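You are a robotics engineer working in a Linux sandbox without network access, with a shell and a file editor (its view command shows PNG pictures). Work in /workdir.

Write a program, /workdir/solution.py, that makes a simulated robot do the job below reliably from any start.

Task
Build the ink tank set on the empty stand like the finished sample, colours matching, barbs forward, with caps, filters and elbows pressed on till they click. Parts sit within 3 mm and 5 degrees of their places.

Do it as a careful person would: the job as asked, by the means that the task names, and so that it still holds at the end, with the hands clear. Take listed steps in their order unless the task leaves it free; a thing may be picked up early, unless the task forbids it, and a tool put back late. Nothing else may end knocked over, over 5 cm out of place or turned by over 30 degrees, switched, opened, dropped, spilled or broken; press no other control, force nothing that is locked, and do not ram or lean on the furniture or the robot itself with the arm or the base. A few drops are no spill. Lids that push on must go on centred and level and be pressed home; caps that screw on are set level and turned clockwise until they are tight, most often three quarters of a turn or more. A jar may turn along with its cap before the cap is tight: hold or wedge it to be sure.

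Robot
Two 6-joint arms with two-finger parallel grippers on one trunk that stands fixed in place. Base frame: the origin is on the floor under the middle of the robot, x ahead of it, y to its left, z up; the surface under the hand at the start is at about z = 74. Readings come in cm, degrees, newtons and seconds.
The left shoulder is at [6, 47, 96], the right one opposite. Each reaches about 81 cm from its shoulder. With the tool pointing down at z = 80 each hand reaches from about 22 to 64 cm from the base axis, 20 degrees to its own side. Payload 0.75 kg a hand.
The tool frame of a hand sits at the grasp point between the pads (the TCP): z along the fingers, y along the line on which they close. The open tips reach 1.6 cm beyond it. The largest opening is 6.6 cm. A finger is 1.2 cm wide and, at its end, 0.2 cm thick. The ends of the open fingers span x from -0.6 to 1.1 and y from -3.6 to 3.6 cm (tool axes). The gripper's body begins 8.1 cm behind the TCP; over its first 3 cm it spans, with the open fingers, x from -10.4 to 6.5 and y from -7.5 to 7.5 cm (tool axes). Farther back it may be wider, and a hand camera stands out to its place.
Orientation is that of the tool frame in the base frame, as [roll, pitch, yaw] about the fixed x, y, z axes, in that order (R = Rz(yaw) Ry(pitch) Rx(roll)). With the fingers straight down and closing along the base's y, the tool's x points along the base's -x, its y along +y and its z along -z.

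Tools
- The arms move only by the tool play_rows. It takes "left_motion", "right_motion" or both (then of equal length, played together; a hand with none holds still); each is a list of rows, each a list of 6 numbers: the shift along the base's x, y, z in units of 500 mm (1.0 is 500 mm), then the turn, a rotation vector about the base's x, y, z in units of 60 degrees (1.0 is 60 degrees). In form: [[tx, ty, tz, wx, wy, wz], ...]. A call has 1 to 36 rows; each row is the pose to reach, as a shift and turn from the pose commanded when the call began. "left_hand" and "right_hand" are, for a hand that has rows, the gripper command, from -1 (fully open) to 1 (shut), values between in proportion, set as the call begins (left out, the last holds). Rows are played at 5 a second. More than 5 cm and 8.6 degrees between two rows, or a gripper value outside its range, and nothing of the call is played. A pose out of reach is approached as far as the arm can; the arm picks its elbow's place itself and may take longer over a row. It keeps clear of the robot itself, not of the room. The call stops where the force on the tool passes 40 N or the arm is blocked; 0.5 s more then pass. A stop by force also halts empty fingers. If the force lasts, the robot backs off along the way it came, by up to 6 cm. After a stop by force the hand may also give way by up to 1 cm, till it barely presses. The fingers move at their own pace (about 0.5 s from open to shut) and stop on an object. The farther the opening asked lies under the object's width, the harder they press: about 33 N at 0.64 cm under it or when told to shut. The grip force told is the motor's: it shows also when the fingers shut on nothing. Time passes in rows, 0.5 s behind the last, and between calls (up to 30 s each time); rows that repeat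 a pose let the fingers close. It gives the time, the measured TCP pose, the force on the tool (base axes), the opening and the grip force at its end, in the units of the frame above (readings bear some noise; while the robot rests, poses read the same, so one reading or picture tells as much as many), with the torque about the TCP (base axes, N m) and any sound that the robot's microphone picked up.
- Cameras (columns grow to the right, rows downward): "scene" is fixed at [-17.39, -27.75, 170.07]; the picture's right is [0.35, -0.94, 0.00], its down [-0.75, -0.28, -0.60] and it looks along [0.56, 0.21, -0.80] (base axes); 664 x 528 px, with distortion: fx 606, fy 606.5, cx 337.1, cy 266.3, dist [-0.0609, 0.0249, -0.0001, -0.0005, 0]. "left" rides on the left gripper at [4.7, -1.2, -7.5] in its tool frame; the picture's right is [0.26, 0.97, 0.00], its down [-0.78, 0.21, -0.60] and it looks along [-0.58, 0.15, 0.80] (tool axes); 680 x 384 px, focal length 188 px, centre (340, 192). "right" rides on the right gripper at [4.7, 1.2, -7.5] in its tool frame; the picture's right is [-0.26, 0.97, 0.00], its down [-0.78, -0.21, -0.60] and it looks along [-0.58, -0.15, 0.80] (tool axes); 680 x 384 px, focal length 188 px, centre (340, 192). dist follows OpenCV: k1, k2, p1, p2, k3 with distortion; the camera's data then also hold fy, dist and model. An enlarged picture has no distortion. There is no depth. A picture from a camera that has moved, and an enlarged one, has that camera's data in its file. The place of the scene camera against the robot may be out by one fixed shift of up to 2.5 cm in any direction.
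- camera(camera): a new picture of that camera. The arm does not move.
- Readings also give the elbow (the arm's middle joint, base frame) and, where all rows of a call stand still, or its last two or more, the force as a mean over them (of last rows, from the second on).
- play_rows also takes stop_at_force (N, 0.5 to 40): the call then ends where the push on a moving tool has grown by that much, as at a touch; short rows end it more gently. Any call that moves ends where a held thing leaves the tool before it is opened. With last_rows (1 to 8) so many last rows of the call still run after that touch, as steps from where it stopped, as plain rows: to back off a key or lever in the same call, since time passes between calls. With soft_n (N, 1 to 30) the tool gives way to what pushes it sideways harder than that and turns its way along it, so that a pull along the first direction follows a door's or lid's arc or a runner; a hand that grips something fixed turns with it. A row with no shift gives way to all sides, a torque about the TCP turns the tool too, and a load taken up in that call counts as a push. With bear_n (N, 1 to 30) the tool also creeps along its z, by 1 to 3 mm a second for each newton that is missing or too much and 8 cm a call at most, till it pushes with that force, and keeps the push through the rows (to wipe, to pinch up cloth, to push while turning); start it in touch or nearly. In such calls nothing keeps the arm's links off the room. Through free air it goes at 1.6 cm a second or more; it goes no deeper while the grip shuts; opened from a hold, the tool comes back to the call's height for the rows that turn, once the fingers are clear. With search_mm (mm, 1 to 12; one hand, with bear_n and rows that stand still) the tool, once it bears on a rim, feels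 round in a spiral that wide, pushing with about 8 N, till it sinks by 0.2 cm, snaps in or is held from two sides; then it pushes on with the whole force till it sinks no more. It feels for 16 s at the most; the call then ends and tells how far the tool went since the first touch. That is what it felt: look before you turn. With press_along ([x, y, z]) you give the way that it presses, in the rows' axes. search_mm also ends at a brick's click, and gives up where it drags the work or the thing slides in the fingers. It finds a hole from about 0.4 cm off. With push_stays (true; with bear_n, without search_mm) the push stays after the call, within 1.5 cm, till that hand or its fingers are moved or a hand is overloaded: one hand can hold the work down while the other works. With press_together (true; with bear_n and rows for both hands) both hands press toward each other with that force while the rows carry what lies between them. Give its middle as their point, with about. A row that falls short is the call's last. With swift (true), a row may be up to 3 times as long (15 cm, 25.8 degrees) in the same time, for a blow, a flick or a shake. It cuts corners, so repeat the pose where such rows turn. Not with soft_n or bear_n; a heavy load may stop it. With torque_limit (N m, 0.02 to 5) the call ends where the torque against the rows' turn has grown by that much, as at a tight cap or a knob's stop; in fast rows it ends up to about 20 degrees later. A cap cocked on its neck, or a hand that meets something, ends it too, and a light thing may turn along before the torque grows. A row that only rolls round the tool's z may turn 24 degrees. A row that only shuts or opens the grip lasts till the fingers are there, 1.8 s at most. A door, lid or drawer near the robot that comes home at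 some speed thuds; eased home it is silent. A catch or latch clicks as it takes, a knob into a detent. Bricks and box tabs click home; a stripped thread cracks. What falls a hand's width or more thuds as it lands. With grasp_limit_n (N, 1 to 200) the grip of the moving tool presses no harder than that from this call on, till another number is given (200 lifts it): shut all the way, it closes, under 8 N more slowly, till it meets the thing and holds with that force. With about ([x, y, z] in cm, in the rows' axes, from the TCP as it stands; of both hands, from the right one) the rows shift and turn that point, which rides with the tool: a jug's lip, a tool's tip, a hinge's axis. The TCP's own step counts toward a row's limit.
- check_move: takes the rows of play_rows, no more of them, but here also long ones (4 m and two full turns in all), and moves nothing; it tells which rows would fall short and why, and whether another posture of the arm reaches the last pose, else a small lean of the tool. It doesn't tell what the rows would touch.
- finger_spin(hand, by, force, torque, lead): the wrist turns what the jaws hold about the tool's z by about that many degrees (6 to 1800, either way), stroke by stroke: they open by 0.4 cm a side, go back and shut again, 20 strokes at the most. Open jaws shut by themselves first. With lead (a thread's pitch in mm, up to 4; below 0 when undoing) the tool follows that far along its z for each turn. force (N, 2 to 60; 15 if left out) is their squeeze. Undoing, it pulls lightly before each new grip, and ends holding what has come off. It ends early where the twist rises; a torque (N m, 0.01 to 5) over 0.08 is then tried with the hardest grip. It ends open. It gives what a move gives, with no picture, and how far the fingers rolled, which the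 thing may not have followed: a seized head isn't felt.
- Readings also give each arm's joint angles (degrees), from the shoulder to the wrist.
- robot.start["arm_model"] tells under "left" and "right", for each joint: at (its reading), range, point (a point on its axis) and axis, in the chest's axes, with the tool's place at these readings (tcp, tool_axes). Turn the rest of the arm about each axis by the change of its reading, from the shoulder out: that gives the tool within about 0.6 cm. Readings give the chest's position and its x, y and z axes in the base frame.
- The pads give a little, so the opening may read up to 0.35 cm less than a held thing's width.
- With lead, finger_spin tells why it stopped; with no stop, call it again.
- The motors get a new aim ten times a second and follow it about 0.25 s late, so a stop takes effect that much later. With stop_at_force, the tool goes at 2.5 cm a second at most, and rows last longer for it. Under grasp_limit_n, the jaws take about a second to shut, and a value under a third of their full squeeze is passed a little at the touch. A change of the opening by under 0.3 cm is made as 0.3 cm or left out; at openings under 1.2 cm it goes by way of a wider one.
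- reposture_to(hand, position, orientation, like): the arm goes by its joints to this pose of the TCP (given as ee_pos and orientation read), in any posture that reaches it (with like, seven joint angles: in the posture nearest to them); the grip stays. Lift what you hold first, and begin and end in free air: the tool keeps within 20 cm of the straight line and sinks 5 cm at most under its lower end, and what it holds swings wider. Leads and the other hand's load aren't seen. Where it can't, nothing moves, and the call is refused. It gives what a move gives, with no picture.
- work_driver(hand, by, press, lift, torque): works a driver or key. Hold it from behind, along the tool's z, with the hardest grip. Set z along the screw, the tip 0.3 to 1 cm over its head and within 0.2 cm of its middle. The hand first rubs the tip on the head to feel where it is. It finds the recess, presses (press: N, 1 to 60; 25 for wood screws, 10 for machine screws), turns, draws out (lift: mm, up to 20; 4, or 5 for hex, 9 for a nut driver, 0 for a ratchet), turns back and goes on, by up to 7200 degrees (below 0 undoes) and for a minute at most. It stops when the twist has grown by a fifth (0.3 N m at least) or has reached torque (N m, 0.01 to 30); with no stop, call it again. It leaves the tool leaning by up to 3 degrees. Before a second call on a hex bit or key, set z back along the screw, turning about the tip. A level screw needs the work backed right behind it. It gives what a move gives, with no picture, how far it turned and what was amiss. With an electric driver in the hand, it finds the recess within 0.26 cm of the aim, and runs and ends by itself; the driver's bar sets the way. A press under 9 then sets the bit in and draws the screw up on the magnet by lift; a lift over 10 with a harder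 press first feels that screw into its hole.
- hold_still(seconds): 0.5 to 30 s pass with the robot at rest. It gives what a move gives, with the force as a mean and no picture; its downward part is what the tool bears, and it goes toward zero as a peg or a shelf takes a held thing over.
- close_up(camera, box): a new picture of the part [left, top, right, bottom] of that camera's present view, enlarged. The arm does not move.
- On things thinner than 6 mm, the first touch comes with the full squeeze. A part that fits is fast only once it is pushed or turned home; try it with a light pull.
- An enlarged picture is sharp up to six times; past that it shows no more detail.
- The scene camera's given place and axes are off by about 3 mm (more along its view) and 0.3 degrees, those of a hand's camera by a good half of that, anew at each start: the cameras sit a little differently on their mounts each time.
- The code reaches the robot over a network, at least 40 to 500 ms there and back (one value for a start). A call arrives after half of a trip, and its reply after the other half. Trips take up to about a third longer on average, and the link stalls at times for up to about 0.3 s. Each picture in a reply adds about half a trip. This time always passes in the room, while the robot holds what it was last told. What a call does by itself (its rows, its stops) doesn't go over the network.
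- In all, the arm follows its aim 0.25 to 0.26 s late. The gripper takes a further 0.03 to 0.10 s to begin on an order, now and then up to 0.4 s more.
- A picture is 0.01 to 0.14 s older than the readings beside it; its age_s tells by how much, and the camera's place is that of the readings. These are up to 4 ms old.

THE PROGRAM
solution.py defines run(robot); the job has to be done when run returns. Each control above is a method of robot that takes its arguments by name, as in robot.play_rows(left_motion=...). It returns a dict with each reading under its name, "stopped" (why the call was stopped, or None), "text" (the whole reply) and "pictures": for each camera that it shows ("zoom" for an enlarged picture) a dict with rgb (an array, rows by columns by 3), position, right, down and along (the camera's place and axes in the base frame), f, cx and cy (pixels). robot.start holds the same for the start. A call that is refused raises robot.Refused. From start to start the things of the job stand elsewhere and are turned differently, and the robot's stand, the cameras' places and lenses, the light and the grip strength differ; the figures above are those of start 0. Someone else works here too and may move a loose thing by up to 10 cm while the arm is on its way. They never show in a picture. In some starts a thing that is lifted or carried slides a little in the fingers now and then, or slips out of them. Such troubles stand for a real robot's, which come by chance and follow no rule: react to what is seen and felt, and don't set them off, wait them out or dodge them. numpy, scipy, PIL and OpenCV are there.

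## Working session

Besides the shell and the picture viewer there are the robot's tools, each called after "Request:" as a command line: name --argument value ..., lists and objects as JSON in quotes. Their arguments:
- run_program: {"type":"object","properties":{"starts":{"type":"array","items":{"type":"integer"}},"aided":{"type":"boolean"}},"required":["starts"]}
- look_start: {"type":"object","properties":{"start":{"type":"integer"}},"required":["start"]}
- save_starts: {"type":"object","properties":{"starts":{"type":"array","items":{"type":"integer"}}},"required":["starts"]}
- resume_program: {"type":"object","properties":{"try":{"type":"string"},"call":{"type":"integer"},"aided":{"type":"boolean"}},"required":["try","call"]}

Start 0 reads:
time: 0.0
left_ee_pos: [34.87, 4.94, 102.74]
left_orientation: [179.2, -0.5, 179.7]
left_wrist_force: [0.6, 0.4, -1.4]
left_ft_torque: [-0.02, 0.03, 0.01]
left_finger_gap: 6.59
left_finger_force: 0.0
left_joint angles: [55.5, 34.3, 0.0, 45.6, 0.0, 101.1, 55.2]
left_elbow: [18.39, 29.0, 117.4]
right_ee_pos: [40.06, -40.02, 104.58]
right_orientation: [-180.0, -0.7, -179.9]
right_wrist_force: [0.3, -0.1, 0.5]
right_ft_torque: [0.02, 0.01, -0.02]
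right_finger_gap: 6.59
right_finger_force: 0.1
right_joint angles: [11.5, -1.8, 0.0, 94.8, 0.2, 87.7, 11.3]
right_elbow: [10.89, -46.0, 126.21]
chest position: [0.0, -0.0, 96.0]
chest axes: [[1.0, -0.0002, 0.0], [0.0002, 1.0, 0.0], [0.0, 0.0, 1.0]]
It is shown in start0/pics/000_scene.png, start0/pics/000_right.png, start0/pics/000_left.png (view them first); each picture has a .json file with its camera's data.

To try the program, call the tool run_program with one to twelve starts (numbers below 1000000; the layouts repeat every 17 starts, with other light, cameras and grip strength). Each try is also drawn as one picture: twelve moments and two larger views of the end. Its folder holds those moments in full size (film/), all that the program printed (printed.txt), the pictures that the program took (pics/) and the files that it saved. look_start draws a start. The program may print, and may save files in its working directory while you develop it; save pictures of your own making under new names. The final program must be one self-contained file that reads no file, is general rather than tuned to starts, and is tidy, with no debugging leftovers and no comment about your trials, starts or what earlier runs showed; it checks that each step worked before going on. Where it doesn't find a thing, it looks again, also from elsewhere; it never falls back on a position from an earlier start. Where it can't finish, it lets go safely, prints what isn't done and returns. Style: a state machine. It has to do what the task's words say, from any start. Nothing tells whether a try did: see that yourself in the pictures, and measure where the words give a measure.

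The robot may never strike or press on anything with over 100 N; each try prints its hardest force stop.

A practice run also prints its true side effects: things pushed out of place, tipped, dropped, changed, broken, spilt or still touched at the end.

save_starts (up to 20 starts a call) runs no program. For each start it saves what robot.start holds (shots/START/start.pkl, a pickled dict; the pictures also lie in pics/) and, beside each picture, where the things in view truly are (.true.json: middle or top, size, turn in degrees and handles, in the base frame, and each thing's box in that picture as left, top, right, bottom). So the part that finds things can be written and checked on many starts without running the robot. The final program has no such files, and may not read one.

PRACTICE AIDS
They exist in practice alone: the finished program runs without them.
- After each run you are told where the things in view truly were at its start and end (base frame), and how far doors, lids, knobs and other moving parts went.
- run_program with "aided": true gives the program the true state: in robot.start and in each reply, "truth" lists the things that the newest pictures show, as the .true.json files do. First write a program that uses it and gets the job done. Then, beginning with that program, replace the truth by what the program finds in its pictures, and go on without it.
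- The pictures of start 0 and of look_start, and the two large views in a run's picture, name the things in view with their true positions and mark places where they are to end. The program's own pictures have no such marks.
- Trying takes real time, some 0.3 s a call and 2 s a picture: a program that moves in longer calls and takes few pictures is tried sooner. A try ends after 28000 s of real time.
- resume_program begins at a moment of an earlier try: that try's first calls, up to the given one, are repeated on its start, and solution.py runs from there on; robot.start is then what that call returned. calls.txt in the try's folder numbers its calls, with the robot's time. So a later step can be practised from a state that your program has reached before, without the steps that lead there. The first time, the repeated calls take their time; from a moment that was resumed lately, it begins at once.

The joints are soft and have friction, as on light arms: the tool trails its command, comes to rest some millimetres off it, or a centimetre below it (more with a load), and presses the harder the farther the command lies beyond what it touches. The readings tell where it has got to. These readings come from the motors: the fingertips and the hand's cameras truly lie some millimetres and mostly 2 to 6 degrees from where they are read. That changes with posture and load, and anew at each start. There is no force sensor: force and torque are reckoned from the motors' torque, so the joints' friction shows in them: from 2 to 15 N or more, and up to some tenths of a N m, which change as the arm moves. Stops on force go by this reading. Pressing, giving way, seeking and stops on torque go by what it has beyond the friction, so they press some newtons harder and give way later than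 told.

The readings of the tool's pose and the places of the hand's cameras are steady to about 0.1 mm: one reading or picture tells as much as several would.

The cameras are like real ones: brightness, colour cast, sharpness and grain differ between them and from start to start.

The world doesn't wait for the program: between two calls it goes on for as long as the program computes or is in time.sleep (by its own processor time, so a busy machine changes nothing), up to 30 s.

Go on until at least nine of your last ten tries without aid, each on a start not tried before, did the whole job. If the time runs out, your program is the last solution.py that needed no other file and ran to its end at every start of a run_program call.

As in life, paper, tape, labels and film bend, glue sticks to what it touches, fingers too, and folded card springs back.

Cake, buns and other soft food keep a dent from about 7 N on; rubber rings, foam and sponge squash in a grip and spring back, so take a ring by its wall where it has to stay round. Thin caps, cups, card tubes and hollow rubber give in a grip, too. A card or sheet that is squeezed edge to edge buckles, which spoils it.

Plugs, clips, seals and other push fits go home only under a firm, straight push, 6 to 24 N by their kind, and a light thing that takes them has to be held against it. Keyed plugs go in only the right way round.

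```bash
cd /workdir; ls -laR . | head -50; cat start0/pics/*.json; nproc; free -g; python3 -c "import cv2, scipy, numpy; print(cv2.__version__, scipy.__version__, numpy.__version__)"; pip list 2>/dev/null
```

```text
.:
total 16
drwxr-xr-x  4 agent agent 4096 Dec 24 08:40 .
drwxr-xr-x 22 root  root  4096 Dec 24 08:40 ..
drwxr-xr-x  2 agent agent 4096 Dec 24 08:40 pics
drwxr-xr-x  3 agent agent 4096 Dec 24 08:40 start0

./pics:
total 8
drwxr-xr-x 2 agent agent 4096 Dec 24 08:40 .
drwxr-xr-x 4 agent agent 4096 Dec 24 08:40 ..

./start0:
total 12
drwxr-xr-x 3 agent agent 4096 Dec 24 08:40 .
drwxr-xr-x 4 agent agent 4096 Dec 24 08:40 ..
drwxr-xr-x 2 agent agent 4096 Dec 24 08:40 pics

./start0/pics:
total 1264
drwxr-xr-x 2 agent agent   4096 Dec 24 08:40 .
drwxr-xr-x 3 agent agent   4096 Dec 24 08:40 ..
-rw-r--r-- 1 agent agent    194 Jan  1  1970 000_left.json
-rw-r--r-- 1 agent agent 378791 Jan  1  1970 000_left.png
-rw-r--r-- 1 agent agent    199 Jan  1  1970 000_right.json
-rw-r--r-- 1 agent agent 348023 Jan  1  1970 000_right.png
-rw-r--r-- 1 agent agent    278 Jan  1  1970 000_scene.json
-rw-r--r-- 1 agent agent 543880 Jan  1  1970 000_scene.png
{"position": [30.28, 3.63, 110.23], "right": [-0.2498, 0.9682, 0.0165], "down": [0.7833, 0.192, 0.5913], "along": [0.5694, 0.1605, -0.8063], "f": 187.6, "cx": 340.0, "cy": 192.0, "age_s": 0.044}{"position": [35.42, -38.78, 112.23], "right": [0.2555, 0.9668, -0.0033], "down": [0.7835, -0.2051, 0.5866], "along": [0.5665, -0.1525, -0.8099], "f": 187.6, "cx": 340.0, "cy": 192.0, "age_s": 0.025}{"position": [-17.39, -27.75, 170.07], "right": [0.3517, -0.9361, 0.0], "down": [-0.7521, -0.2826, -0.5954], "along": [0.5574, 0.2094, -0.8034], "f": 606.0, "cx": 337.1, "cy": 266.3, "fy": 606.5, "dist": [-0.0609, 0.0249, -0.0001, -0.0005, 0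], "model": "radial", "age_s": 0.059}2
               total        used        free      shared  buff/cache   available
Mem:               3           0           3           0           0           3
Swap:              0           0           0
4.12.0 1.16.1 2.3.5
```

View /workdir/start0/pics/000_scene.png

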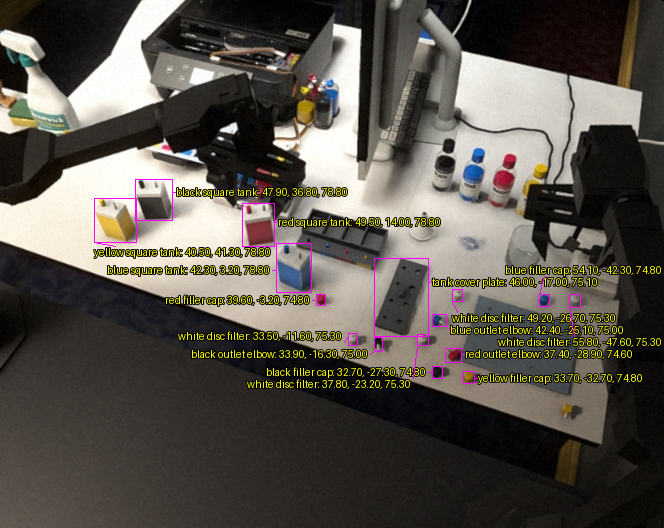

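View /workdir/start0/pics/000_right.png

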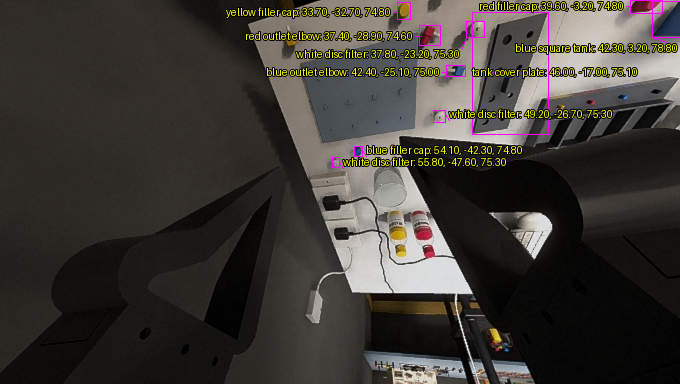

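View /workdir/start0/pics/000_left.png

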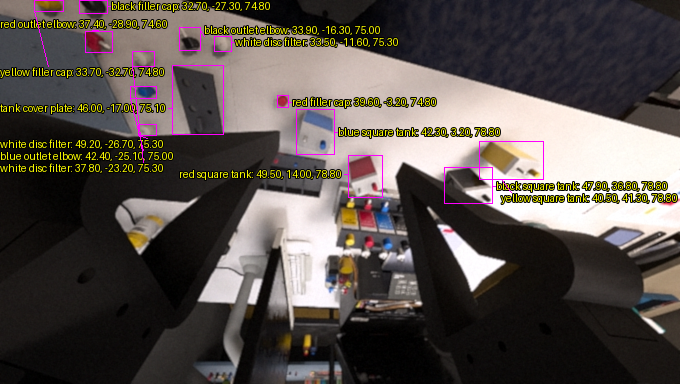

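Request:
save_starts --starts '[0,1,2,3,4,5,6,7,8,9,10,11,12,13,14,15,16]'

```text
shots/0: start.pkl, pics/000_scene.true.json, pics/000_right.true.json, pics/000_left.true.json
shots/1: start.pkl, pics/000_scene.true.json, pics/000_right.true.json, pics/000_left.true.json
shots/2: start.pkl, pics/000_scene.true.json, pics/000_right.true.json, pics/000_left.true.json
shots/3: start.pkl, pics/000_scene.true.json, pics/000_right.true.json, pics/000_left.true.json
shots/4: start.pkl, pics/000_scene.true.json, pics/000_right.true.json, pics/000_left.true.json
shots/5: start.pkl, pics/000_scene.true.json, pics/000_right.true.json, pics/000_left.true.json
shots/6: start.pkl, pics/000_scene.true.json, pics/000_right.true.json, pics/000_left.true.json
shots/7: start.pkl, pics/000_scene.true.json, pics/000_right.true.json, pics/000_left.true.json
shots/8: start.pkl, pics/000_scene.true.json, pics/000_right.true.json, pics/000_left.true.json
shots/9: start.pkl, pics/000_scene.true.json, pics/000_right.true.json, pics/000_left.true.json
shots/10: start.pkl, pics/000_scene.true.json, pics/000_right.true.json, pics/000_left.true.json
shots/11: start.pkl, pics/000_scene.true.json, pics/000_right.true.json, pics/000_left.true.json
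shots/12: start.pkl, pics/000_scene.true.json, pics/000_right.true.json, pics/000_left.true.json
shots/13: start.pkl, pics/000_scene.true.json, pics/000_right.true.json, pics/000_left.true.json
shots/14: start.pkl, pics/000_scene.true.json, pics/000_right.true.json, pics/000_left.true.json
shots/15: start.pkl, pics/000_scene.true.json, pics/000_right.true.json, pics/000_left.true.json
shots/16: start.pkl, pics/000_scene.true.json, pics/000_right.true.json, pics/000_left.true.json
```

```bash
cd /workdir; ls shots/0/pics; cat shots/0/pics/000_scene.true.json; echo; python3 -c "
import pickle
d=pickle.load(open('shots/0/start.pkl','rb'))
for k,v in d.items():
    if k=='pictures':
        for c,p in v.items(): print(c,{a:(b if a!='rgb' else b.shape) for a,b in p.items()})
    else: print(k,':',v)
"
```

```text
000_left.json
000_left.png
000_left.true.json
000_right.json
000_right.png
000_right.true.json
000_scene.json
000_scene.png
000_scene.true.json
{"time_s": 0.0, "things": [{"name": "tank cover plate", "centre": [46.0, -17.0, 75.1], "size": [16.1, 5.6, 2.3], "yaw": 0.0, "tilt": 0, "foot_top_z": [74.0, 76.3], "box": [374, 258, 428, 336]}, {"name": "black square tank", "centre": [47.9, 36.8, 78.8], "size": [3.6, 5.2, 9.6], "yaw": -159.0, "tilt": 0, "foot_top_z": [74.0, 83.6], "box": [135, 179, 172, 220]}, {"name": "blue square tank", "centre": [42.3, 3.2, 78.8], "size": [3.6, 5.2, 9.6], "yaw": 171.0, "tilt": 0, "foot_top_z": [74.0, 83.6], "box": [276, 243, 311, 292]}, {"name": "red square tank", "centre": [49.5, 14.0, 78.8], "size": [3.6, 5.2, 9.6], "yaw": -147.0, "tilt": 0, "foot_top_z": [74.0, 83.6], "box": [242, 203, 274, 246]}, {"name": "yellow square tank", "centre": [40.5, 41.3, 78.8], "size": [3.6, 5.2, 9.6], "yaw": -179.0, "tilt": 0, "foot_top_z": [74.0, 83.6],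 "box": [94, 198, 136, 242]}, {"name": "black filler cap", "centre": [32.7, -27.3, 74.8], "size": [1.6, 1.6, 1.7], "yaw": 151.0, "tilt": 0, "foot_top_z": [74.0, 75.7], "box": [432, 366, 442, 378]}, {"name": "white disc filter", "centre": [49.2, -26.7, 75.3], "size": [1.7, 1.7, 2.6], "yaw": -170.0, "tilt": 0, "foot_top_z": [74.0, 76.6], "box": [452, 289, 462, 301]}, {"name": "black outlet elbow", "centre": [33.9, -16.3, 75.0], "size": [1.3, 2.4, 2.0], "yaw": -66.0, "tilt": 0, "foot_top_z": [74.0, 76.0], "box": [374, 337, 382, 351]}, {"name": "blue filler cap", "centre": [54.1, -42.3, 74.8], "size": [1.6, 1.6, 1.7], "yaw": -66.0, "tilt": 0, "foot_top_z": [74.0, 75.7], "box": [539, 294, 549, 306]}, {"name": "white disc filter", "centre": [33.5, -11.6, 75.3], "size": [1.7, 1.7, 2.6], "yaw": -168.0, "tilt": 0, "foot_top_z": [74.0, 76.6], "box": [348, 333, 357, 345]}, {"name": "blue outlet elbow", "centre": [42.4, -25.1, 75.0], "size": [1.3, 2.4, 2.0], "yaw": -13.0, "tilt": 0, "foot_top_z": [74.0, 76.0], "box": [432, 314, 446, 326]}, {"name": "red filler cap", "centre": [39.6, -3.2, 74.8], "size": [1.6, 1.6, 1.7], "yaw": 93.0, "tilt": 0, "foot_top_z": [74.0, 75.7], "box": [316, 294, 325, 305]}, {"name": "white disc filter", "centre": [55.8, -47.6, 75.3], "size": [1.7, 1.7, 2.6], "yaw": 154.0, "tilt": 0, "foot_top_z": [74.0, 76.6], "box": [569, 294, 580, 307]}, {"name": "red outlet elbow", "centre": [37.4, -28.9, 74.6], "size": [1.3, 2.4, 2.0], "yaw": 173.0, "tilt": 90, "foot_top_z": [74.0, 75.3], "box": [445, 348, 461, 362]}, {"name": "yellow filler cap", "centre": [33.7, -32.7, 74.8], "size": [1.6, 1.6, 1.7], "yaw": -145.0, "tilt": 0, "foot_top_z": [74.0, 75.7], "box": [463, 371, 474, 383]}, {"name": "white disc filter", "centre": [37.8, -23.2, 75.3], "size": [1.7, 1.7, 2.6],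 "yaw": -141.0, "tilt": 0, "foot_top_z": [74.0, 76.6], "box": [417, 334, 428, 345]}]}
stopped : None
text : time: 0.0
left_ee_pos: [34.87, 4.94, 102.74]
left_orientation: [179.2, -0.5, 179.7]
left_wrist_force: [0.6, 0.4, -1.4]
left_ft_torque: [-0.02, 0.03, 0.01]
left_finger_gap: 6.59
left_finger_force: 0.0
left_joint angles: [55.5, 34.3, 0.0, 45.6, 0.0, 101.1, 55.2]
left_elbow: [18.39, 29.0, 117.4]
right_ee_pos: [40.06, -40.02, 104.58]
right_orientation: [-180.0, -0.7, -179.9]
right_wrist_force: [0.3, -0.1, 0.5]
right_ft_torque: [0.02, 0.01, -0.02]
right_finger_gap: 6.59
right_finger_force: 0.1
right_joint angles: [11.5, -1.8, 0.0, 94.8, 0.2, 87.7, 11.3]
right_elbow: [10.89, -46.0, 126.21]
chest position: [0.0, -0.0, 96.0]
chest axes: [[1.0, -0.0002, 0.0], [0.0002, 1.0, 0.0], [0.0, 0.0, 1.0]]
time : 0.0
left_ee_pos : [34.87, 4.94, 102.74]
left_orientation : [179.2, -0.5, 179.7]
left_wrist_force : [0.6, 0.4, -1.4]
left_ft_torque : [-0.02, 0.03, 0.01]
left_finger_gap : 6.59
left_finger_force : 0.0
left_joint angles : [55.5, 34.3, 0.0, 45.6, 0.0, 101.1, 55.2]
left_elbow : [18.39, 29.0, 117.4]
right_ee_pos : [40.06, -40.02, 104.58]
right_orientation : [-180.0, -0.7, -179.9]
right_wrist_force : [0.3, -0.1, 0.5]
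right_ft_torque : [0.02, 0.01, -0.02]
right_finger_gap : 6.59
right_finger_force : 0.1
right_joint angles : [11.5, -1.8, 0.0, 94.8, 0.2, 87.7, 11.3]
right_elbow : [10.89, -46.0, 126.21]
chest position : [0.0, -0.0, 96.0]
chest axes : [[1.0, -0.0002, 0.0], [0.0002, 1.0, 0.0], [0.0, 0.0, 1.0]]
scene {'position': array([-17.39, -27.75, 170.07]), 'right': array([ 0.3517, -0.9361,  0.    ]), 'down': array([-0.7521, -0.2826, -0.5954]), 'along': array([ 0.5574,  0.2094, -0.8034]), 'f': 606.0, 'cx': 337.1, 'cy': 266.3, 'fy': 606.5, 'dist': array([-0.0609,  0.0249, -0.0001, -0.0005,  0.    ]), 'model': 'radial', 'age_s': 0.059, 'rgb': (528, 664, 3)}
right {'position': array([ 35.42, -38.78, 112.23]), 'right': array([ 0.2555,  0.9668, -0.0033]), 'down': array([ 0.7835, -0.2051,  0.5866]), 'along': array([ 0.5665, -0.1525, -0.8099]), 'f': 187.6, 'cx': 340.0, 'cy': 192.0, 'age_s': 0.025, 'rgb': (384, 680, 3)}
left {'position': array([ 30.28,   3.63, 110.23]), 'right': array([-0.2498,  0.9682,  0.0165]), 'down': array([0.7833, 0.192 , 0.5913]), 'along': array([ 0.5694,  0.1605, -0.8063]), 'f': 187.6, 'cx': 340.0, 'cy': 192.0, 'age_s': 0.044, 'rgb': (384, 680, 3)}
arm_model : {'left': {'at': [55.51, 34.27, 0.01, 45.62, 0.03, 101.1, 55.16], 'range': [[-175.0, 175.0], [-104.0, 70.0], [0.0, 0.0], [2.0, 178.0], [-175.0, 175.0], [-105.0, 126.0], [-175.0, 175.0]], 'point': [[6.0, 47.0, -4.8], [6.0, 47.0, 0.0], [6.0, 47.0, 0.0], [18.35, 29.02, 21.44], [29.5, 12.79, 24.95], [35.08, 4.68, 26.7], [34.97, 4.82, 16.23]], 'axis': [[0.0, 0.0, -1.0], [0.8242, 0.5662, 0.0], [0.0, 0.0, 0.0], [0.8242, 0.5662, 0.0], [-0.5575, 0.8114, -0.1755], [0.8243, 0.5662, -0.0005], [0.0103, -0.014, 0.9998]], 'slides': [False, False, False, False, False, False, False], 'tcp': [34.88, 4.96, 6.73], 'tool_axes': [[-0.9999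, 0.0053, 0.0095], [0.0054, 0.9999, 0.014], [-0.0095, 0.014, -0.9999]]}, 'right': {'at': [11.49, -1.76, 0.0, 94.81, 0.15, 87.65, 11.34], 'range': [[-175.0, 175.0], [-104.0, 70.0], [0.0, 0.0], [2.0, 178.0], [-175.0, 175.0], [-105.0, 126.0], [-175.0, 175.0]], 'point': [[6.0, -47.0, -4.81], [6.0, -47.0, 0.0], [6.0, -47.0, 0.0], [10.93, -46.0, 30.17], [30.5, -42.02, 29.1], [40.29, -40.03, 28.57], [40.16, -40.03, 18.1]], 'axis': [[0.0, 0.0, 1.0], [-0.1993, 0.9799, 0.0], [0.0, 0.0, 0.0], [-0.1993, 0.9799, 0.0], [0.9786, 0.199, -0.0533], [-0.1991, 0.98, 0.0026], [-0.0126, 0.0001, -0.9999]], 'slides': [False, False, False, False, False, False, False], 'tcp': [40.04, -40.03, 8.6], 'tool_axes': [[-0.9999, -0.0018, 0.0118], [-0.0018, 1.0, 0.0001], [-0.0118, 0.0001, -0.9999]]}}
```

View /workdir/shots/1/pics/000_scene.png

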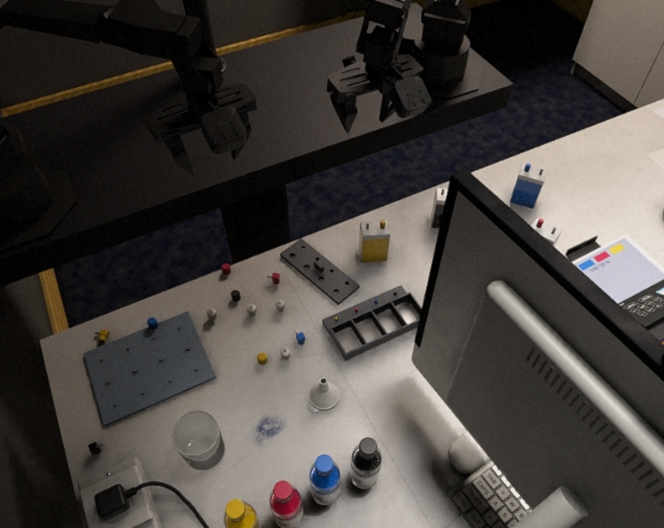

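```bash
cd /workdir; mkdir -p tmp; cat > mont.py <<'E'
import sys,cv2,numpy as np
def mont(files,out,cols=2,scale=1.0):
    ims=[cv2.imread(f) if isinstance(f,str) else f for f in files]
    h=max(i.shape[0] for i in ims); w=max(i.shape[1] for i in ims)
    rows=(len(ims)+cols-1)//cols
    M=np.zeros((rows*h,cols*w,3),np.uint8)
    for k,i in enumerate(ims):
        M[k//cols*h:k//cols*h+i.shape[0],k%cols*w:k%cols*w+i.shape[1]]=i
    if scale!=1: M=cv2.resize(M,None,fx=scale,fy=scale,interpolation=cv2.INTER_AREA if scale<1 else cv2.INTER_CUBIC)
    cv2.imwrite(out,M)
if __name__=='__main__':
    mont(sys.argv[4:],sys.argv[1],int(sys.argv[2]),float(sys.argv[3]))
E
python3 mont.py tmp/m1.png 3 1 shots/{0,2,3,4,5,6}/pics/000_scene.png; python3 mont.py tmp/m2.png 3 1 shots/{7,8,9,10,11,12}/pics/000_scene.png;python3 mont.py tmp/m3.png 2 1 shots/{13,14,15,16}/pics/000_scene.png
python3 -c "
import pickle,json
for s in range(17):
    d=pickle.load(open(f'shots/{s}/start.pkl','rb'))
    p=d['pictures']['scene']
    print(s,p['position'],p['along'],p['f'],p['rgb'].shape,d['left_ee_pos'],d['right_ee_pos'],d['chest position'],d['pictures']['left']['f'],d['arm_model']['left']['point'][1],d['arm_model']['right']['point'][1])
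    seen=set()
    for c in ['scene','left','right']:
        for t in json.load(open(f'shots/{s}/pics/000_{c}.true.json'))['things']:
            k=(t['name'],tuple(t['centre']))
            seen.add((t['name'],tuple(t['centre']),t['yaw'],t['tilt'],tuple(t['size'])))
    for k in sorted(seen,key=lambda k:k[0].split()[::-1]): print('    ',*k)
" > tmp/all.txt; grep -v '^  ' tmp/all.txt; head -80 tmp/all.txt
```

```text
0 [-17.39 -27.75 170.07] [ 0.5574  0.2094 -0.8034] 606.0 (528, 664, 3) [34.87, 4.94, 102.74] [40.06, -40.02, 104.58] [0.0, -0.0, 96.0] 187.6 [6.0, 47.0, 0.0] [6.0, -47.0, 0.0]
1 [ 98.2  -26.78 161.24] [-0.5444  0.2813 -0.7903] 565.3 (528, 664, 3) [33.26, 11.68, 100.32] [32.18, -14.5, 102.26] [0.01, 0.01, 96.0] 187.6 [6.0, 47.0, 0.0] [6.0, -47.0, 0.0]
2 [ 86.34 -45.14 151.48] [-0.5717  0.3687 -0.7329] 587.2 (528, 664, 3) [28.09, 6.43, 104.85] [36.06, -20.95, 104.89] [-0.01, 0.01, 95.99] 187.6 [6.0, 47.0, 0.0] [6.0, -47.0, 0.0]
3 [ 92.26 -13.99 165.82] [-0.5737  0.1495 -0.8053] 520.1 (528, 664, 3) [26.73, 11.14, 107.53] [32.49, -13.71, 102.93] [0.01, 0.0, 95.99] 187.6 [6.0, 47.0, 0.0] [6.0, -47.0, 0.0]
4 [110.6  -20.02 193.4 ] [-0.6305  0.1081 -0.7686] 657.5 (528, 664, 3) [34.66, 6.28, 101.68] [36.33, -20.63, 102.76] [-0.02, -0.01, 96.0] 187.6 [6.0, 47.0, 0.0] [6.0, -47.0, 0.0]
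5 [ 85.46 -39.56 166.3 ] [-0.4103  0.3554 -0.8398] 446.9 (528, 664, 3) [28.57, 4.01, 106.17] [36.04, -33.46, 100.38] [-0.0, -0.02, 96.01] 187.6 [6.0, 47.0, 0.0] [6.0, -47.0, 0.0]
6 [120.1  -21.34 180.44] [-0.676   0.1255 -0.7261] 657.5 (528, 664, 3) [28.71, -1.4, 95.13] [34.86, -41.57, 106.42] [0.02, -0.0, 96.0] 187.6 [6.0, 47.0, 0.0] [6.0, -47.0, 0.0]
7 [-32.16 -44.62 151.73] [ 0.6868  0.3936 -0.611 ] 506.1 (528, 664, 3) [34.13, 8.74, 103.56] [38.84, -26.84, 101.67] [0.02, -0.0, 96.01] 187.6 [6.0, 47.0, 0.0] [6.0, -47.0, 0.0]
8 [119.52  -9.97 180.08] [-0.6915  0.0334 -0.7216] 657.5 (528, 664, 3) [28.45, 4.69, 105.05] [33.73, -24.6, 107.32] [0.0, -0.01, 95.99] 187.6 [6.0, 47.0, 0.0] [6.0, -47.0, 0.0]
9 [ 94.64 -41.82 144.03] [-0.6811  0.3048 -0.6658] 597.2 (528, 664, 3) [28.61, -2.56, 95.11] [33.38, -40.46, 106.11] [0.02, 0.02, 95.98] 187.6 [6.0, 47.0, 0.0] [6.0, -47.0, 0.0]
10 [ 76.    24.73 166.53] [-0.5215 -0.1437 -0.8411] 512.1 (528, 664, 3) [28.67, 3.27, 106.28] [32.55, -26.29, 107.36] [-0.0, 0.02, 96.0] 187.6 [6.0, 47.0, 0.0] [6.0, -47.0, 0.0]
11 [132.12 -23.82 173.73] [-0.7448  0.0997 -0.6598] 657.5 (528, 664, 3) [28.65, -2.65, 97.82] [36.74, -47.21, 102.42] [0.01, -0.0, 95.99] 187.6 [6.0, 47.0, 0.0] [6.0, -47.0, 0.0]
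12 [ 81.56 -32.27 158.09] [-0.5061  0.3158 -0.8026] 514.3 (528, 664, 3) [33.71, 10.3, 101.33] [35.83, -21.43, 105.02] [-0.01, -0.0, 96.02] 187.6 [6.0, 47.0, 0.0] [6.0, -47.0, 0.0]
13 [ 74.7  -54.95 155.77] [-0.4544  0.4653 -0.7596] 463.7 (528, 664, 3) [28.68, 0.45, 95.15] [33.8, -36.49, 106.96] [0.01, -0.01, 96.01] 187.6 [6.0, 47.0, 0.0] [6.0, -47.0, 0.0]
14 [ 68.32  91.41 161.28] [-0.29   -0.7338 -0.6144] 657.5 (528, 664, 3) [35.16, 1.38, 102.53] [34.72, -34.39, 99.05] [-0.0, -0.03, 96.01] 187.6 [6.0, 47.0, 0.0] [6.0, -47.0, 0.0]
15 [-37.06 -36.53 159.2 ] [ 0.6857  0.2743 -0.6742] 592.5 (528, 664, 3) [35.16, 0.7, 97.36] [36.31, -36.2, 105.77] [0.01, -0.01, 96.0] 187.6 [6.0, 47.0, 0.0] [6.0, -47.0, 0.0]
16 [-26.18 -35.08 163.64] [ 0.5221  0.3488 -0.7783] 583.5 (528, 664, 3) [34.93, 3.79, 97.29] [40.75, -29.75, 106.57] [0.01, 0.01, 96.0] 187.6 [6.0, 47.0, 0.0] [6.0, -47.0, 0.0]
0 [-17.39 -27.75 170.07] [ 0.5574  0.2094 -0.8034] 606.0 (528, 664, 3) [34.87, 4.94, 102.74] [40.06, -40.02, 104.58] [0.0, -0.0, 96.0] 187.6 [6.0, 47.0, 0.0] [6.0, -47.0, 0.0]
     black filler cap (32.7, -27.3, 74.8) 151.0 0 (1.6, 1.6, 1.7)
     blue filler cap (54.1, -42.3, 74.8) -66.0 0 (1.6, 1.6, 1.7)
     red filler cap (39.6, -3.2, 74.8) 93.0 0 (1.6, 1.6, 1.7)
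     yellow filler cap (33.7, -32.7, 74.8) -145.0 0 (1.6, 1.6, 1.7)
     black outlet elbow (33.9, -16.3, 75.0) -66.0 0 (1.3, 2.4, 2.0)
     blue outlet elbow (42.4, -25.1, 75.0) -13.0 0 (1.3, 2.4, 2.0)
     red outlet elbow (37.4, -28.9, 74.6) 173.0 90 (1.3, 2.4, 2.0)
     white disc filter (49.2, -26.7, 75.3) -170.0 0 (1.7, 1.7, 2.6)
     white disc filter (37.8, -23.2, 75.3) -141.0 0 (1.7, 1.7, 2.6)
     white disc filter (33.5, -11.6, 75.3) -168.0 0 (1.7, 1.7, 2.6)
     white disc filter (55.8, -47.6, 75.3) 154.0 0 (1.7, 1.7, 2.6)
     tank cover plate (46.0, -17.0, 75.1) 0.0 0 (16.1, 5.6, 2.3)
     black square tank (47.9, 36.8, 78.8) -159.0 0 (3.6, 5.2, 9.6)
     blue square tank (42.3, 3.2, 78.8) 171.0 0 (3.6, 5.2, 9.6)
     red square tank (49.5, 14.0, 78.8) -147.0 0 (3.6, 5.2, 9.6)
     yellow square tank (40.5, 41.3, 78.8) -179.0 0 (3.6, 5.2, 9.6)
1 [ 98.2  -26.78 161.24] [-0.5444  0.2813 -0.7903] 565.3 (528, 664, 3) [33.26, 11.68, 100.32] [32.18, -14.5, 102.26] [0.01, 0.01, 96.0] 187.6 [6.0, 47.0, 0.0] [6.0, -47.0, 0.0]
     black filler cap (37.6, -16.7, 74.8) 158.0 0 (1.6, 1.6, 1.7)
     blue filler cap (36.8, -32.0, 75.4) 9.0 0 (1.6, 1.6, 1.7)
     red filler cap (31.0, -16.1, 74.8) 45.0 0 (1.6, 1.6, 1.7)
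     yellow filler cap (51.7, -17.5, 74.8) 121.0 0 (1.6, 1.6, 1.7)
     black outlet elbow (54.4, -45.9, 75.0) -179.0 0 (1.3, 2.4, 2.0)
     blue outlet elbow (50.8, -10.1, 75.0) -86.0 0 (1.3, 2.4, 2.0)
     red outlet elbow (37.2, -9.1, 75.0) -36.0 0 (1.3, 2.4, 2.0)
     white disc filter (42.1, -15.3, 75.3) -134.0 0 (1.7, 1.7, 2.6)
     white disc filter (39.6, -22.0, 75.3) 27.0 0 (1.7, 1.7, 2.6)
     white disc filter (52.9, -13.6, 75.3) -58.0 0 (1.7, 1.7, 2.6)
     white disc filter (43.5, -10.4, 75.3) 48.0 0 (1.7, 1.7, 2.6)
     tank cover plate (39.1, -0.5, 75.1) 17.0 0 (16.1, 5.6, 2.3)
     black square tank (39.6, 27.6, 78.8) 147.0 0 (3.6, 5.2, 9.6)
     blue square tank (42.0, 46.3, 78.8) -50.0 0 (3.6, 5.2, 9.6)
     red square tank (55.1, 38.4, 78.8) -66.0 0 (3.6, 5.2, 9.6)
     yellow square tank (40.3, 10.6, 78.8) 159.0 0 (3.6, 5.2, 9.6)
2 [ 86.34 -45.14 151.48] [-0.5717  0.3687 -0.7329] 587.2 (528, 664, 3) [28.09, 6.43, 104.85] [36.06, -20.95, 104.89] [-0.01, 0.01, 95.99] 187.6 [6.0, 47.0, 0.0] [6.0, -47.0, 0.0]
     black filler cap (42.4, -12.2, 74.8) 20.0 0 (1.6, 1.6, 1.7)
     blue filler cap (26.1, -44.8, 74.8) -21.0 0 (1.6, 1.6, 1.7)
     red filler cap (28.9, -31.6, 74.8) 50.0 0 (1.6, 1.6, 1.7)
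     yellow filler cap (29.9, -43.2, 74.8) -89.0 0 (1.6, 1.6, 1.7)
     black outlet elbow (39.7, -30.3, 75.6) 44.0 0 (1.3, 2.4, 2.0)
     blue outlet elbow (49.7, -36.6, 75.6) 123.0 0 (1.3, 2.4, 2.0)
     red outlet elbow (34.2, -18.6, 75.0) 105.0 0 (1.3, 2.4, 2.0)
     yellow outlet elbow (40.2, -21.7, 75.0) -143.0 0 (1.3, 2.4, 2.0)
     white disc filter (48.0, -18.8, 75.3) 64.0 0 (1.7, 1.7, 2.6)
     white disc filter (36.7, -5.6, 75.3) -129.0 0 (1.7, 1.7, 2.6)
     white disc filter (36.1, -11.4, 75.3) -9.0 0 (1.7, 1.7, 2.6)
     white disc filter (47.4, -22.6, 75.3) 99.0 0 (1.7, 1.7, 2.6)
     tank cover plate (36.5, 18.7, 75.1) -26.0 0 (16.1, 5.6, 2.3)
     black square tank (28.5, 38.4, 78.8) -26.0 0 (3.6, 5.2, 9.6)
     blue square tank (40.2, 29.6, 78.8) 49.0 0 (3.6, 5.2, 9.6)
     red square tank (36.4, 5.7, 78.8) 64.0 0 (3.6, 5.2, 9.6)
3 [ 92.26 -13.99 165.82] [-0.5737  0.1495 -0.8053] 520.1 (528, 664, 3) [26.73, 11.14, 107.53] [32.49, -13.71, 102.93] [0.01, 0.0, 95.99] 187.6 [6.0, 47.0, 0.0] [6.0, -47.0, 0.0]
     black filler cap (37.6, -35.0, 74.8) 145.0 0 (1.6, 1.6, 1.7)
     blue filler cap (39.9, -18.4, 74.8) -77.0 0 (1.6, 1.6, 1.7)
     red filler cap (51.5, -30.2, 75.4) 89.0 0 (1.6, 1.6, 1.7)
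     yellow filler cap (54.9, -31.0, 75.4) -70.0 0 (1.6, 1.6, 1.7)
     black outlet elbow (49.2, -14.4, 75.0) -25.0 0 (1.3, 2.4, 2.0)
     blue outlet elbow (42.0, -45.6, 75.0) 92.0 0 (1.3, 2.4, 2.0)
     red outlet elbow (53.1, -9.3, 75.0) 119.0 0 (1.3, 2.4, 2.0)
     white disc filter (58.6, -11.3, 75.3) 9.0 0 (1.7, 1.7, 2.6)
     white disc filter (37.6, -38.7, 75.3) -90.0 0 (1.7, 1.7, 2.6)
     white disc filter (45.7, -8.9, 75.3) -107.0 0 (1.7, 1.7, 2.6)
     white disc filter (52.0, -19.1, 75.3) -77.0 0 (1.7, 1.7, 2.6)
     tank cover plate (45.0, 2.6, 75.1) -75.0 0 (16.1, 5.6, 2.3)
     black square tank (41.0, 16.8, 78.8) -29.0 0 (3.6, 5.2, 9.6)
     blue square tank (41.7, 31.3, 78.8) -145.0 0 (3.6, 5.2, 9.6)
     red square tank (41.3, 42.2, 78.8) 3.0 0 (3.6, 5.2, 9.6)
     yellow square tank (56.2, 39.8, 78.8) -45.0 0 (3.6, 5.2, 9.6)
4 [110.6  -20.02 193.4 ] [-0.6305  0.1081 -0.7686] 657.5 (528, 664, 3) [34.66, 6.28, 101.68] [36.33, -20.63, 102.76] [-0.02, -0.01, 96.0] 187.6 [6.0, 47.0, 0.0] [6.0, -47.0, 0.0]
     black filler cap (24.7, -33.1, 74.8) 64.0 0 (1.6, 1.6, 1.7)
     blue filler cap (26.1, -24.4, 74.8) 146.0 0 (1.6, 1.6, 1.7)
     red filler cap (27.6, 3.0, 74.8) 24.0 0 (1.6, 1.6, 1.7)
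     yellow filler cap (23.7, -49.9, 74.8) -173.0 0 (1.6, 1.6, 1.7)
     black outlet elbow (33.6, -38.4, 75.6) 95.0 0 (1.3, 2.4, 2.0)
     blue outlet elbow (30.2, -38.8, 75.6) -23.0 0 (1.3, 2.4, 2.0)
     red outlet elbow (34.7, -51.7, 75.0) -115.0 0 (1.3, 2.4, 2.0)
     white disc filter (31.4, -26.6, 75.3) -62.0 0 (1.7, 1.7, 2.6)
     white disc filter (34.1, -6.3, 75.3) 173.0 0 (1.7, 1.7, 2.6)
     white disc filter (41.7, -21.7, 75.3) -170.0 0 (1.7, 1.7, 2.6)
     white disc filter (38.9, -51.9, 74.8) -140.0 92 (1.7, 1.7, 2.6)
```

View /workdir/tmp/m1.png

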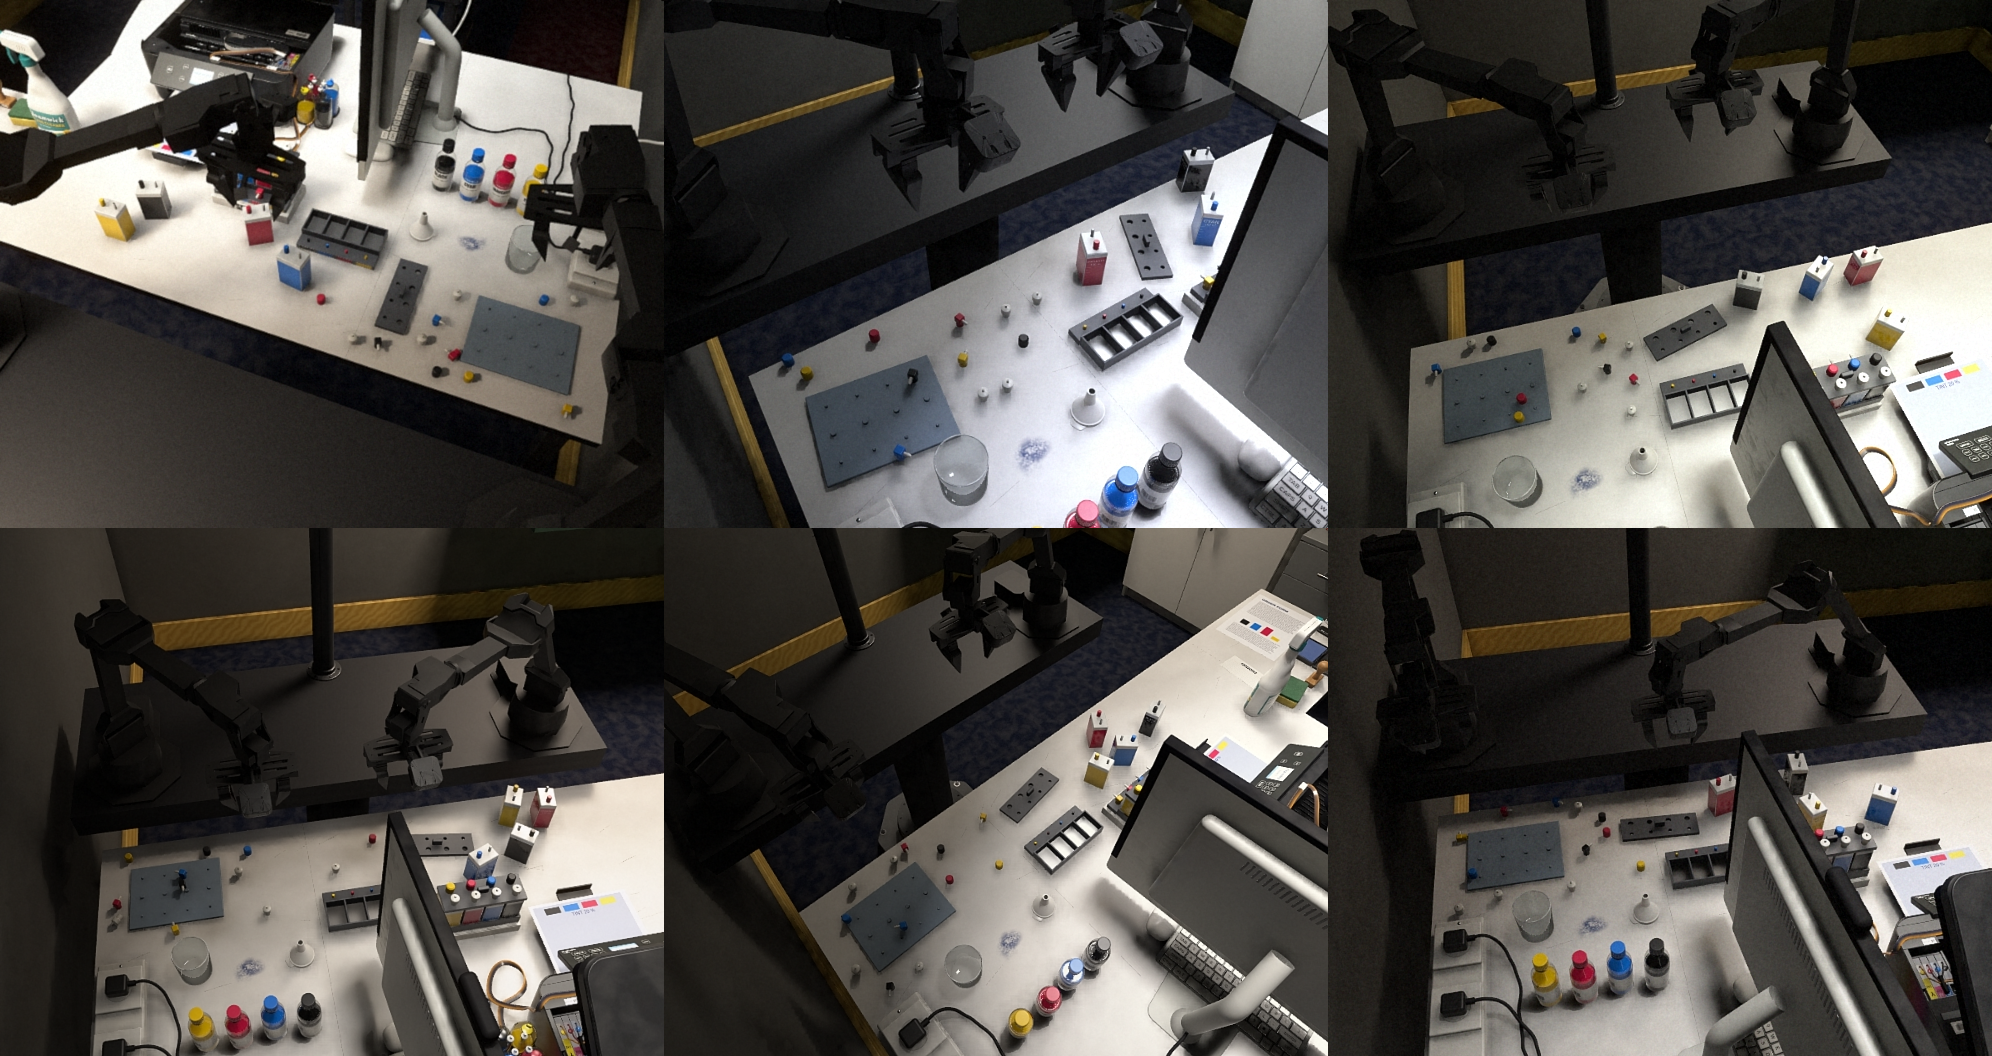

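View /workdir/tmp/m2.png

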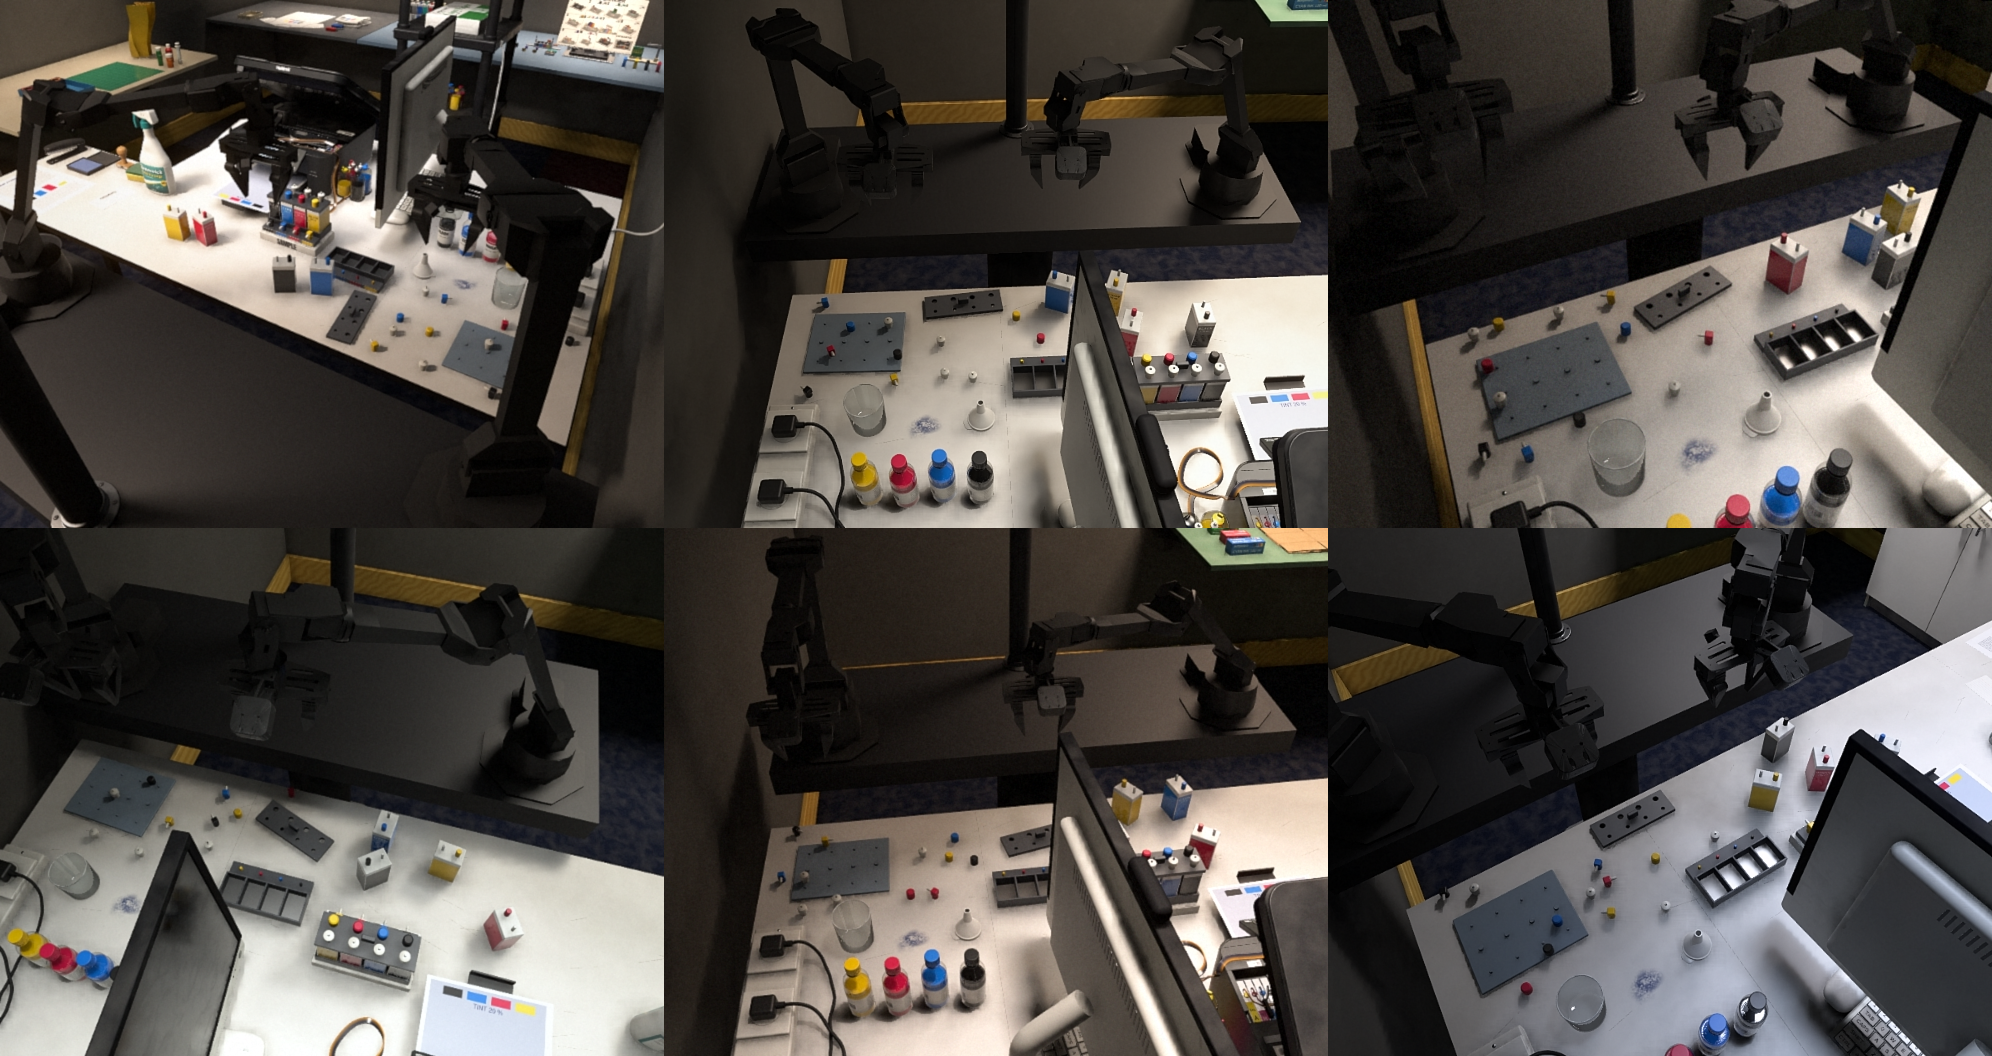

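```bash
cd /workdir; grep '^  ' tmp/all.txt | grep -v ' 0 (' ; echo; python3 - <<'E'
import json,collections,numpy as np
A=collections.defaultdict(list)
for s in range(17):
    seen={}
    for c in ['scene','left','right']:
        for t in json.load(open(f'shots/{s}/pics/000_{c}.true.json'))['things']:
            seen[(t['name'],tuple(t['centre']))]=t
    print(s,len(seen),end='; ')
    for t in seen.values(): A[t['name'].split()[-1]].append(t['centre'])
print()
for k,v in A.items(): print(k,len(v),np.min(v,0),np.max(v,0))
E
```

```text
     red outlet elbow (37.4, -28.9, 74.6) 173.0 90 (1.3, 2.4, 2.0)
     white disc filter (38.9, -51.9, 74.8) -140.0 92 (1.7, 1.7, 2.6)

0 16; 1 16; 2 16; 3 16; 4 16; 5 16; 6 16; 7 16; 8 16; 9 16; 10 16; 11 16; 12 16; 13 16; 14 16; 15 16; 16 16; 
plate 17 [ 28.7 -17.5  75.1] [46.  18.7 75.1]
tank 67 [25.9  1.9 78.8] [56.2 47.  78.8]
cap 68 [ 23.7 -52.   74.8] [55.5  3.4 75.4]
filter 67 [ 24.  -52.   74.8] [60.6  3.4 75.9]
elbow 53 [ 21.4 -56.7  74.6] [60.4  1.1 75.6]
```

Request:
look_start --start 10

```text
time: 0.0
left_ee_pos: [28.67, 3.27, 106.28]
left_orientation: [179.0, -0.4, 179.8]
left_wrist_force: [-0.8, -0.6, -0.1]
left_ft_torque: [-0.03, -0.03, -0.02]
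left_finger_gap: 6.6
left_finger_force: 0.1
left_joint angles: [62.6, 31.2, 0.0, 44.0, 0.0, 105.9, 62.3]
left_elbow: [15.5, 28.7, 118.59]
right_ee_pos: [32.55, -26.29, 107.36]
right_orientation: [-179.5, -0.5, 180.0]
right_wrist_force: [-0.4, 0.7, 0.1]
right_ft_torque: [-0.05, 0.04, 0.01]
right_finger_gap: 6.6
right_finger_force: 0.0
right_joint angles: [38.0, -3.8, 0.0, 91.9, 0.0, 92.7, 37.9]
right_elbow: [9.08, -44.6, 126.29]
chest position: [-0.0, 0.02, 96.0]
chest axes: [[1.0, -0.0002, 0.0], [0.0002, 1.0, 0.0], [0.0, 0.0, 1.0]]
pictures: runs/002_start10/pics/000_scene.png, runs/002_start10/pics/000_right.png, runs/002_start10/pics/000_left.png
```

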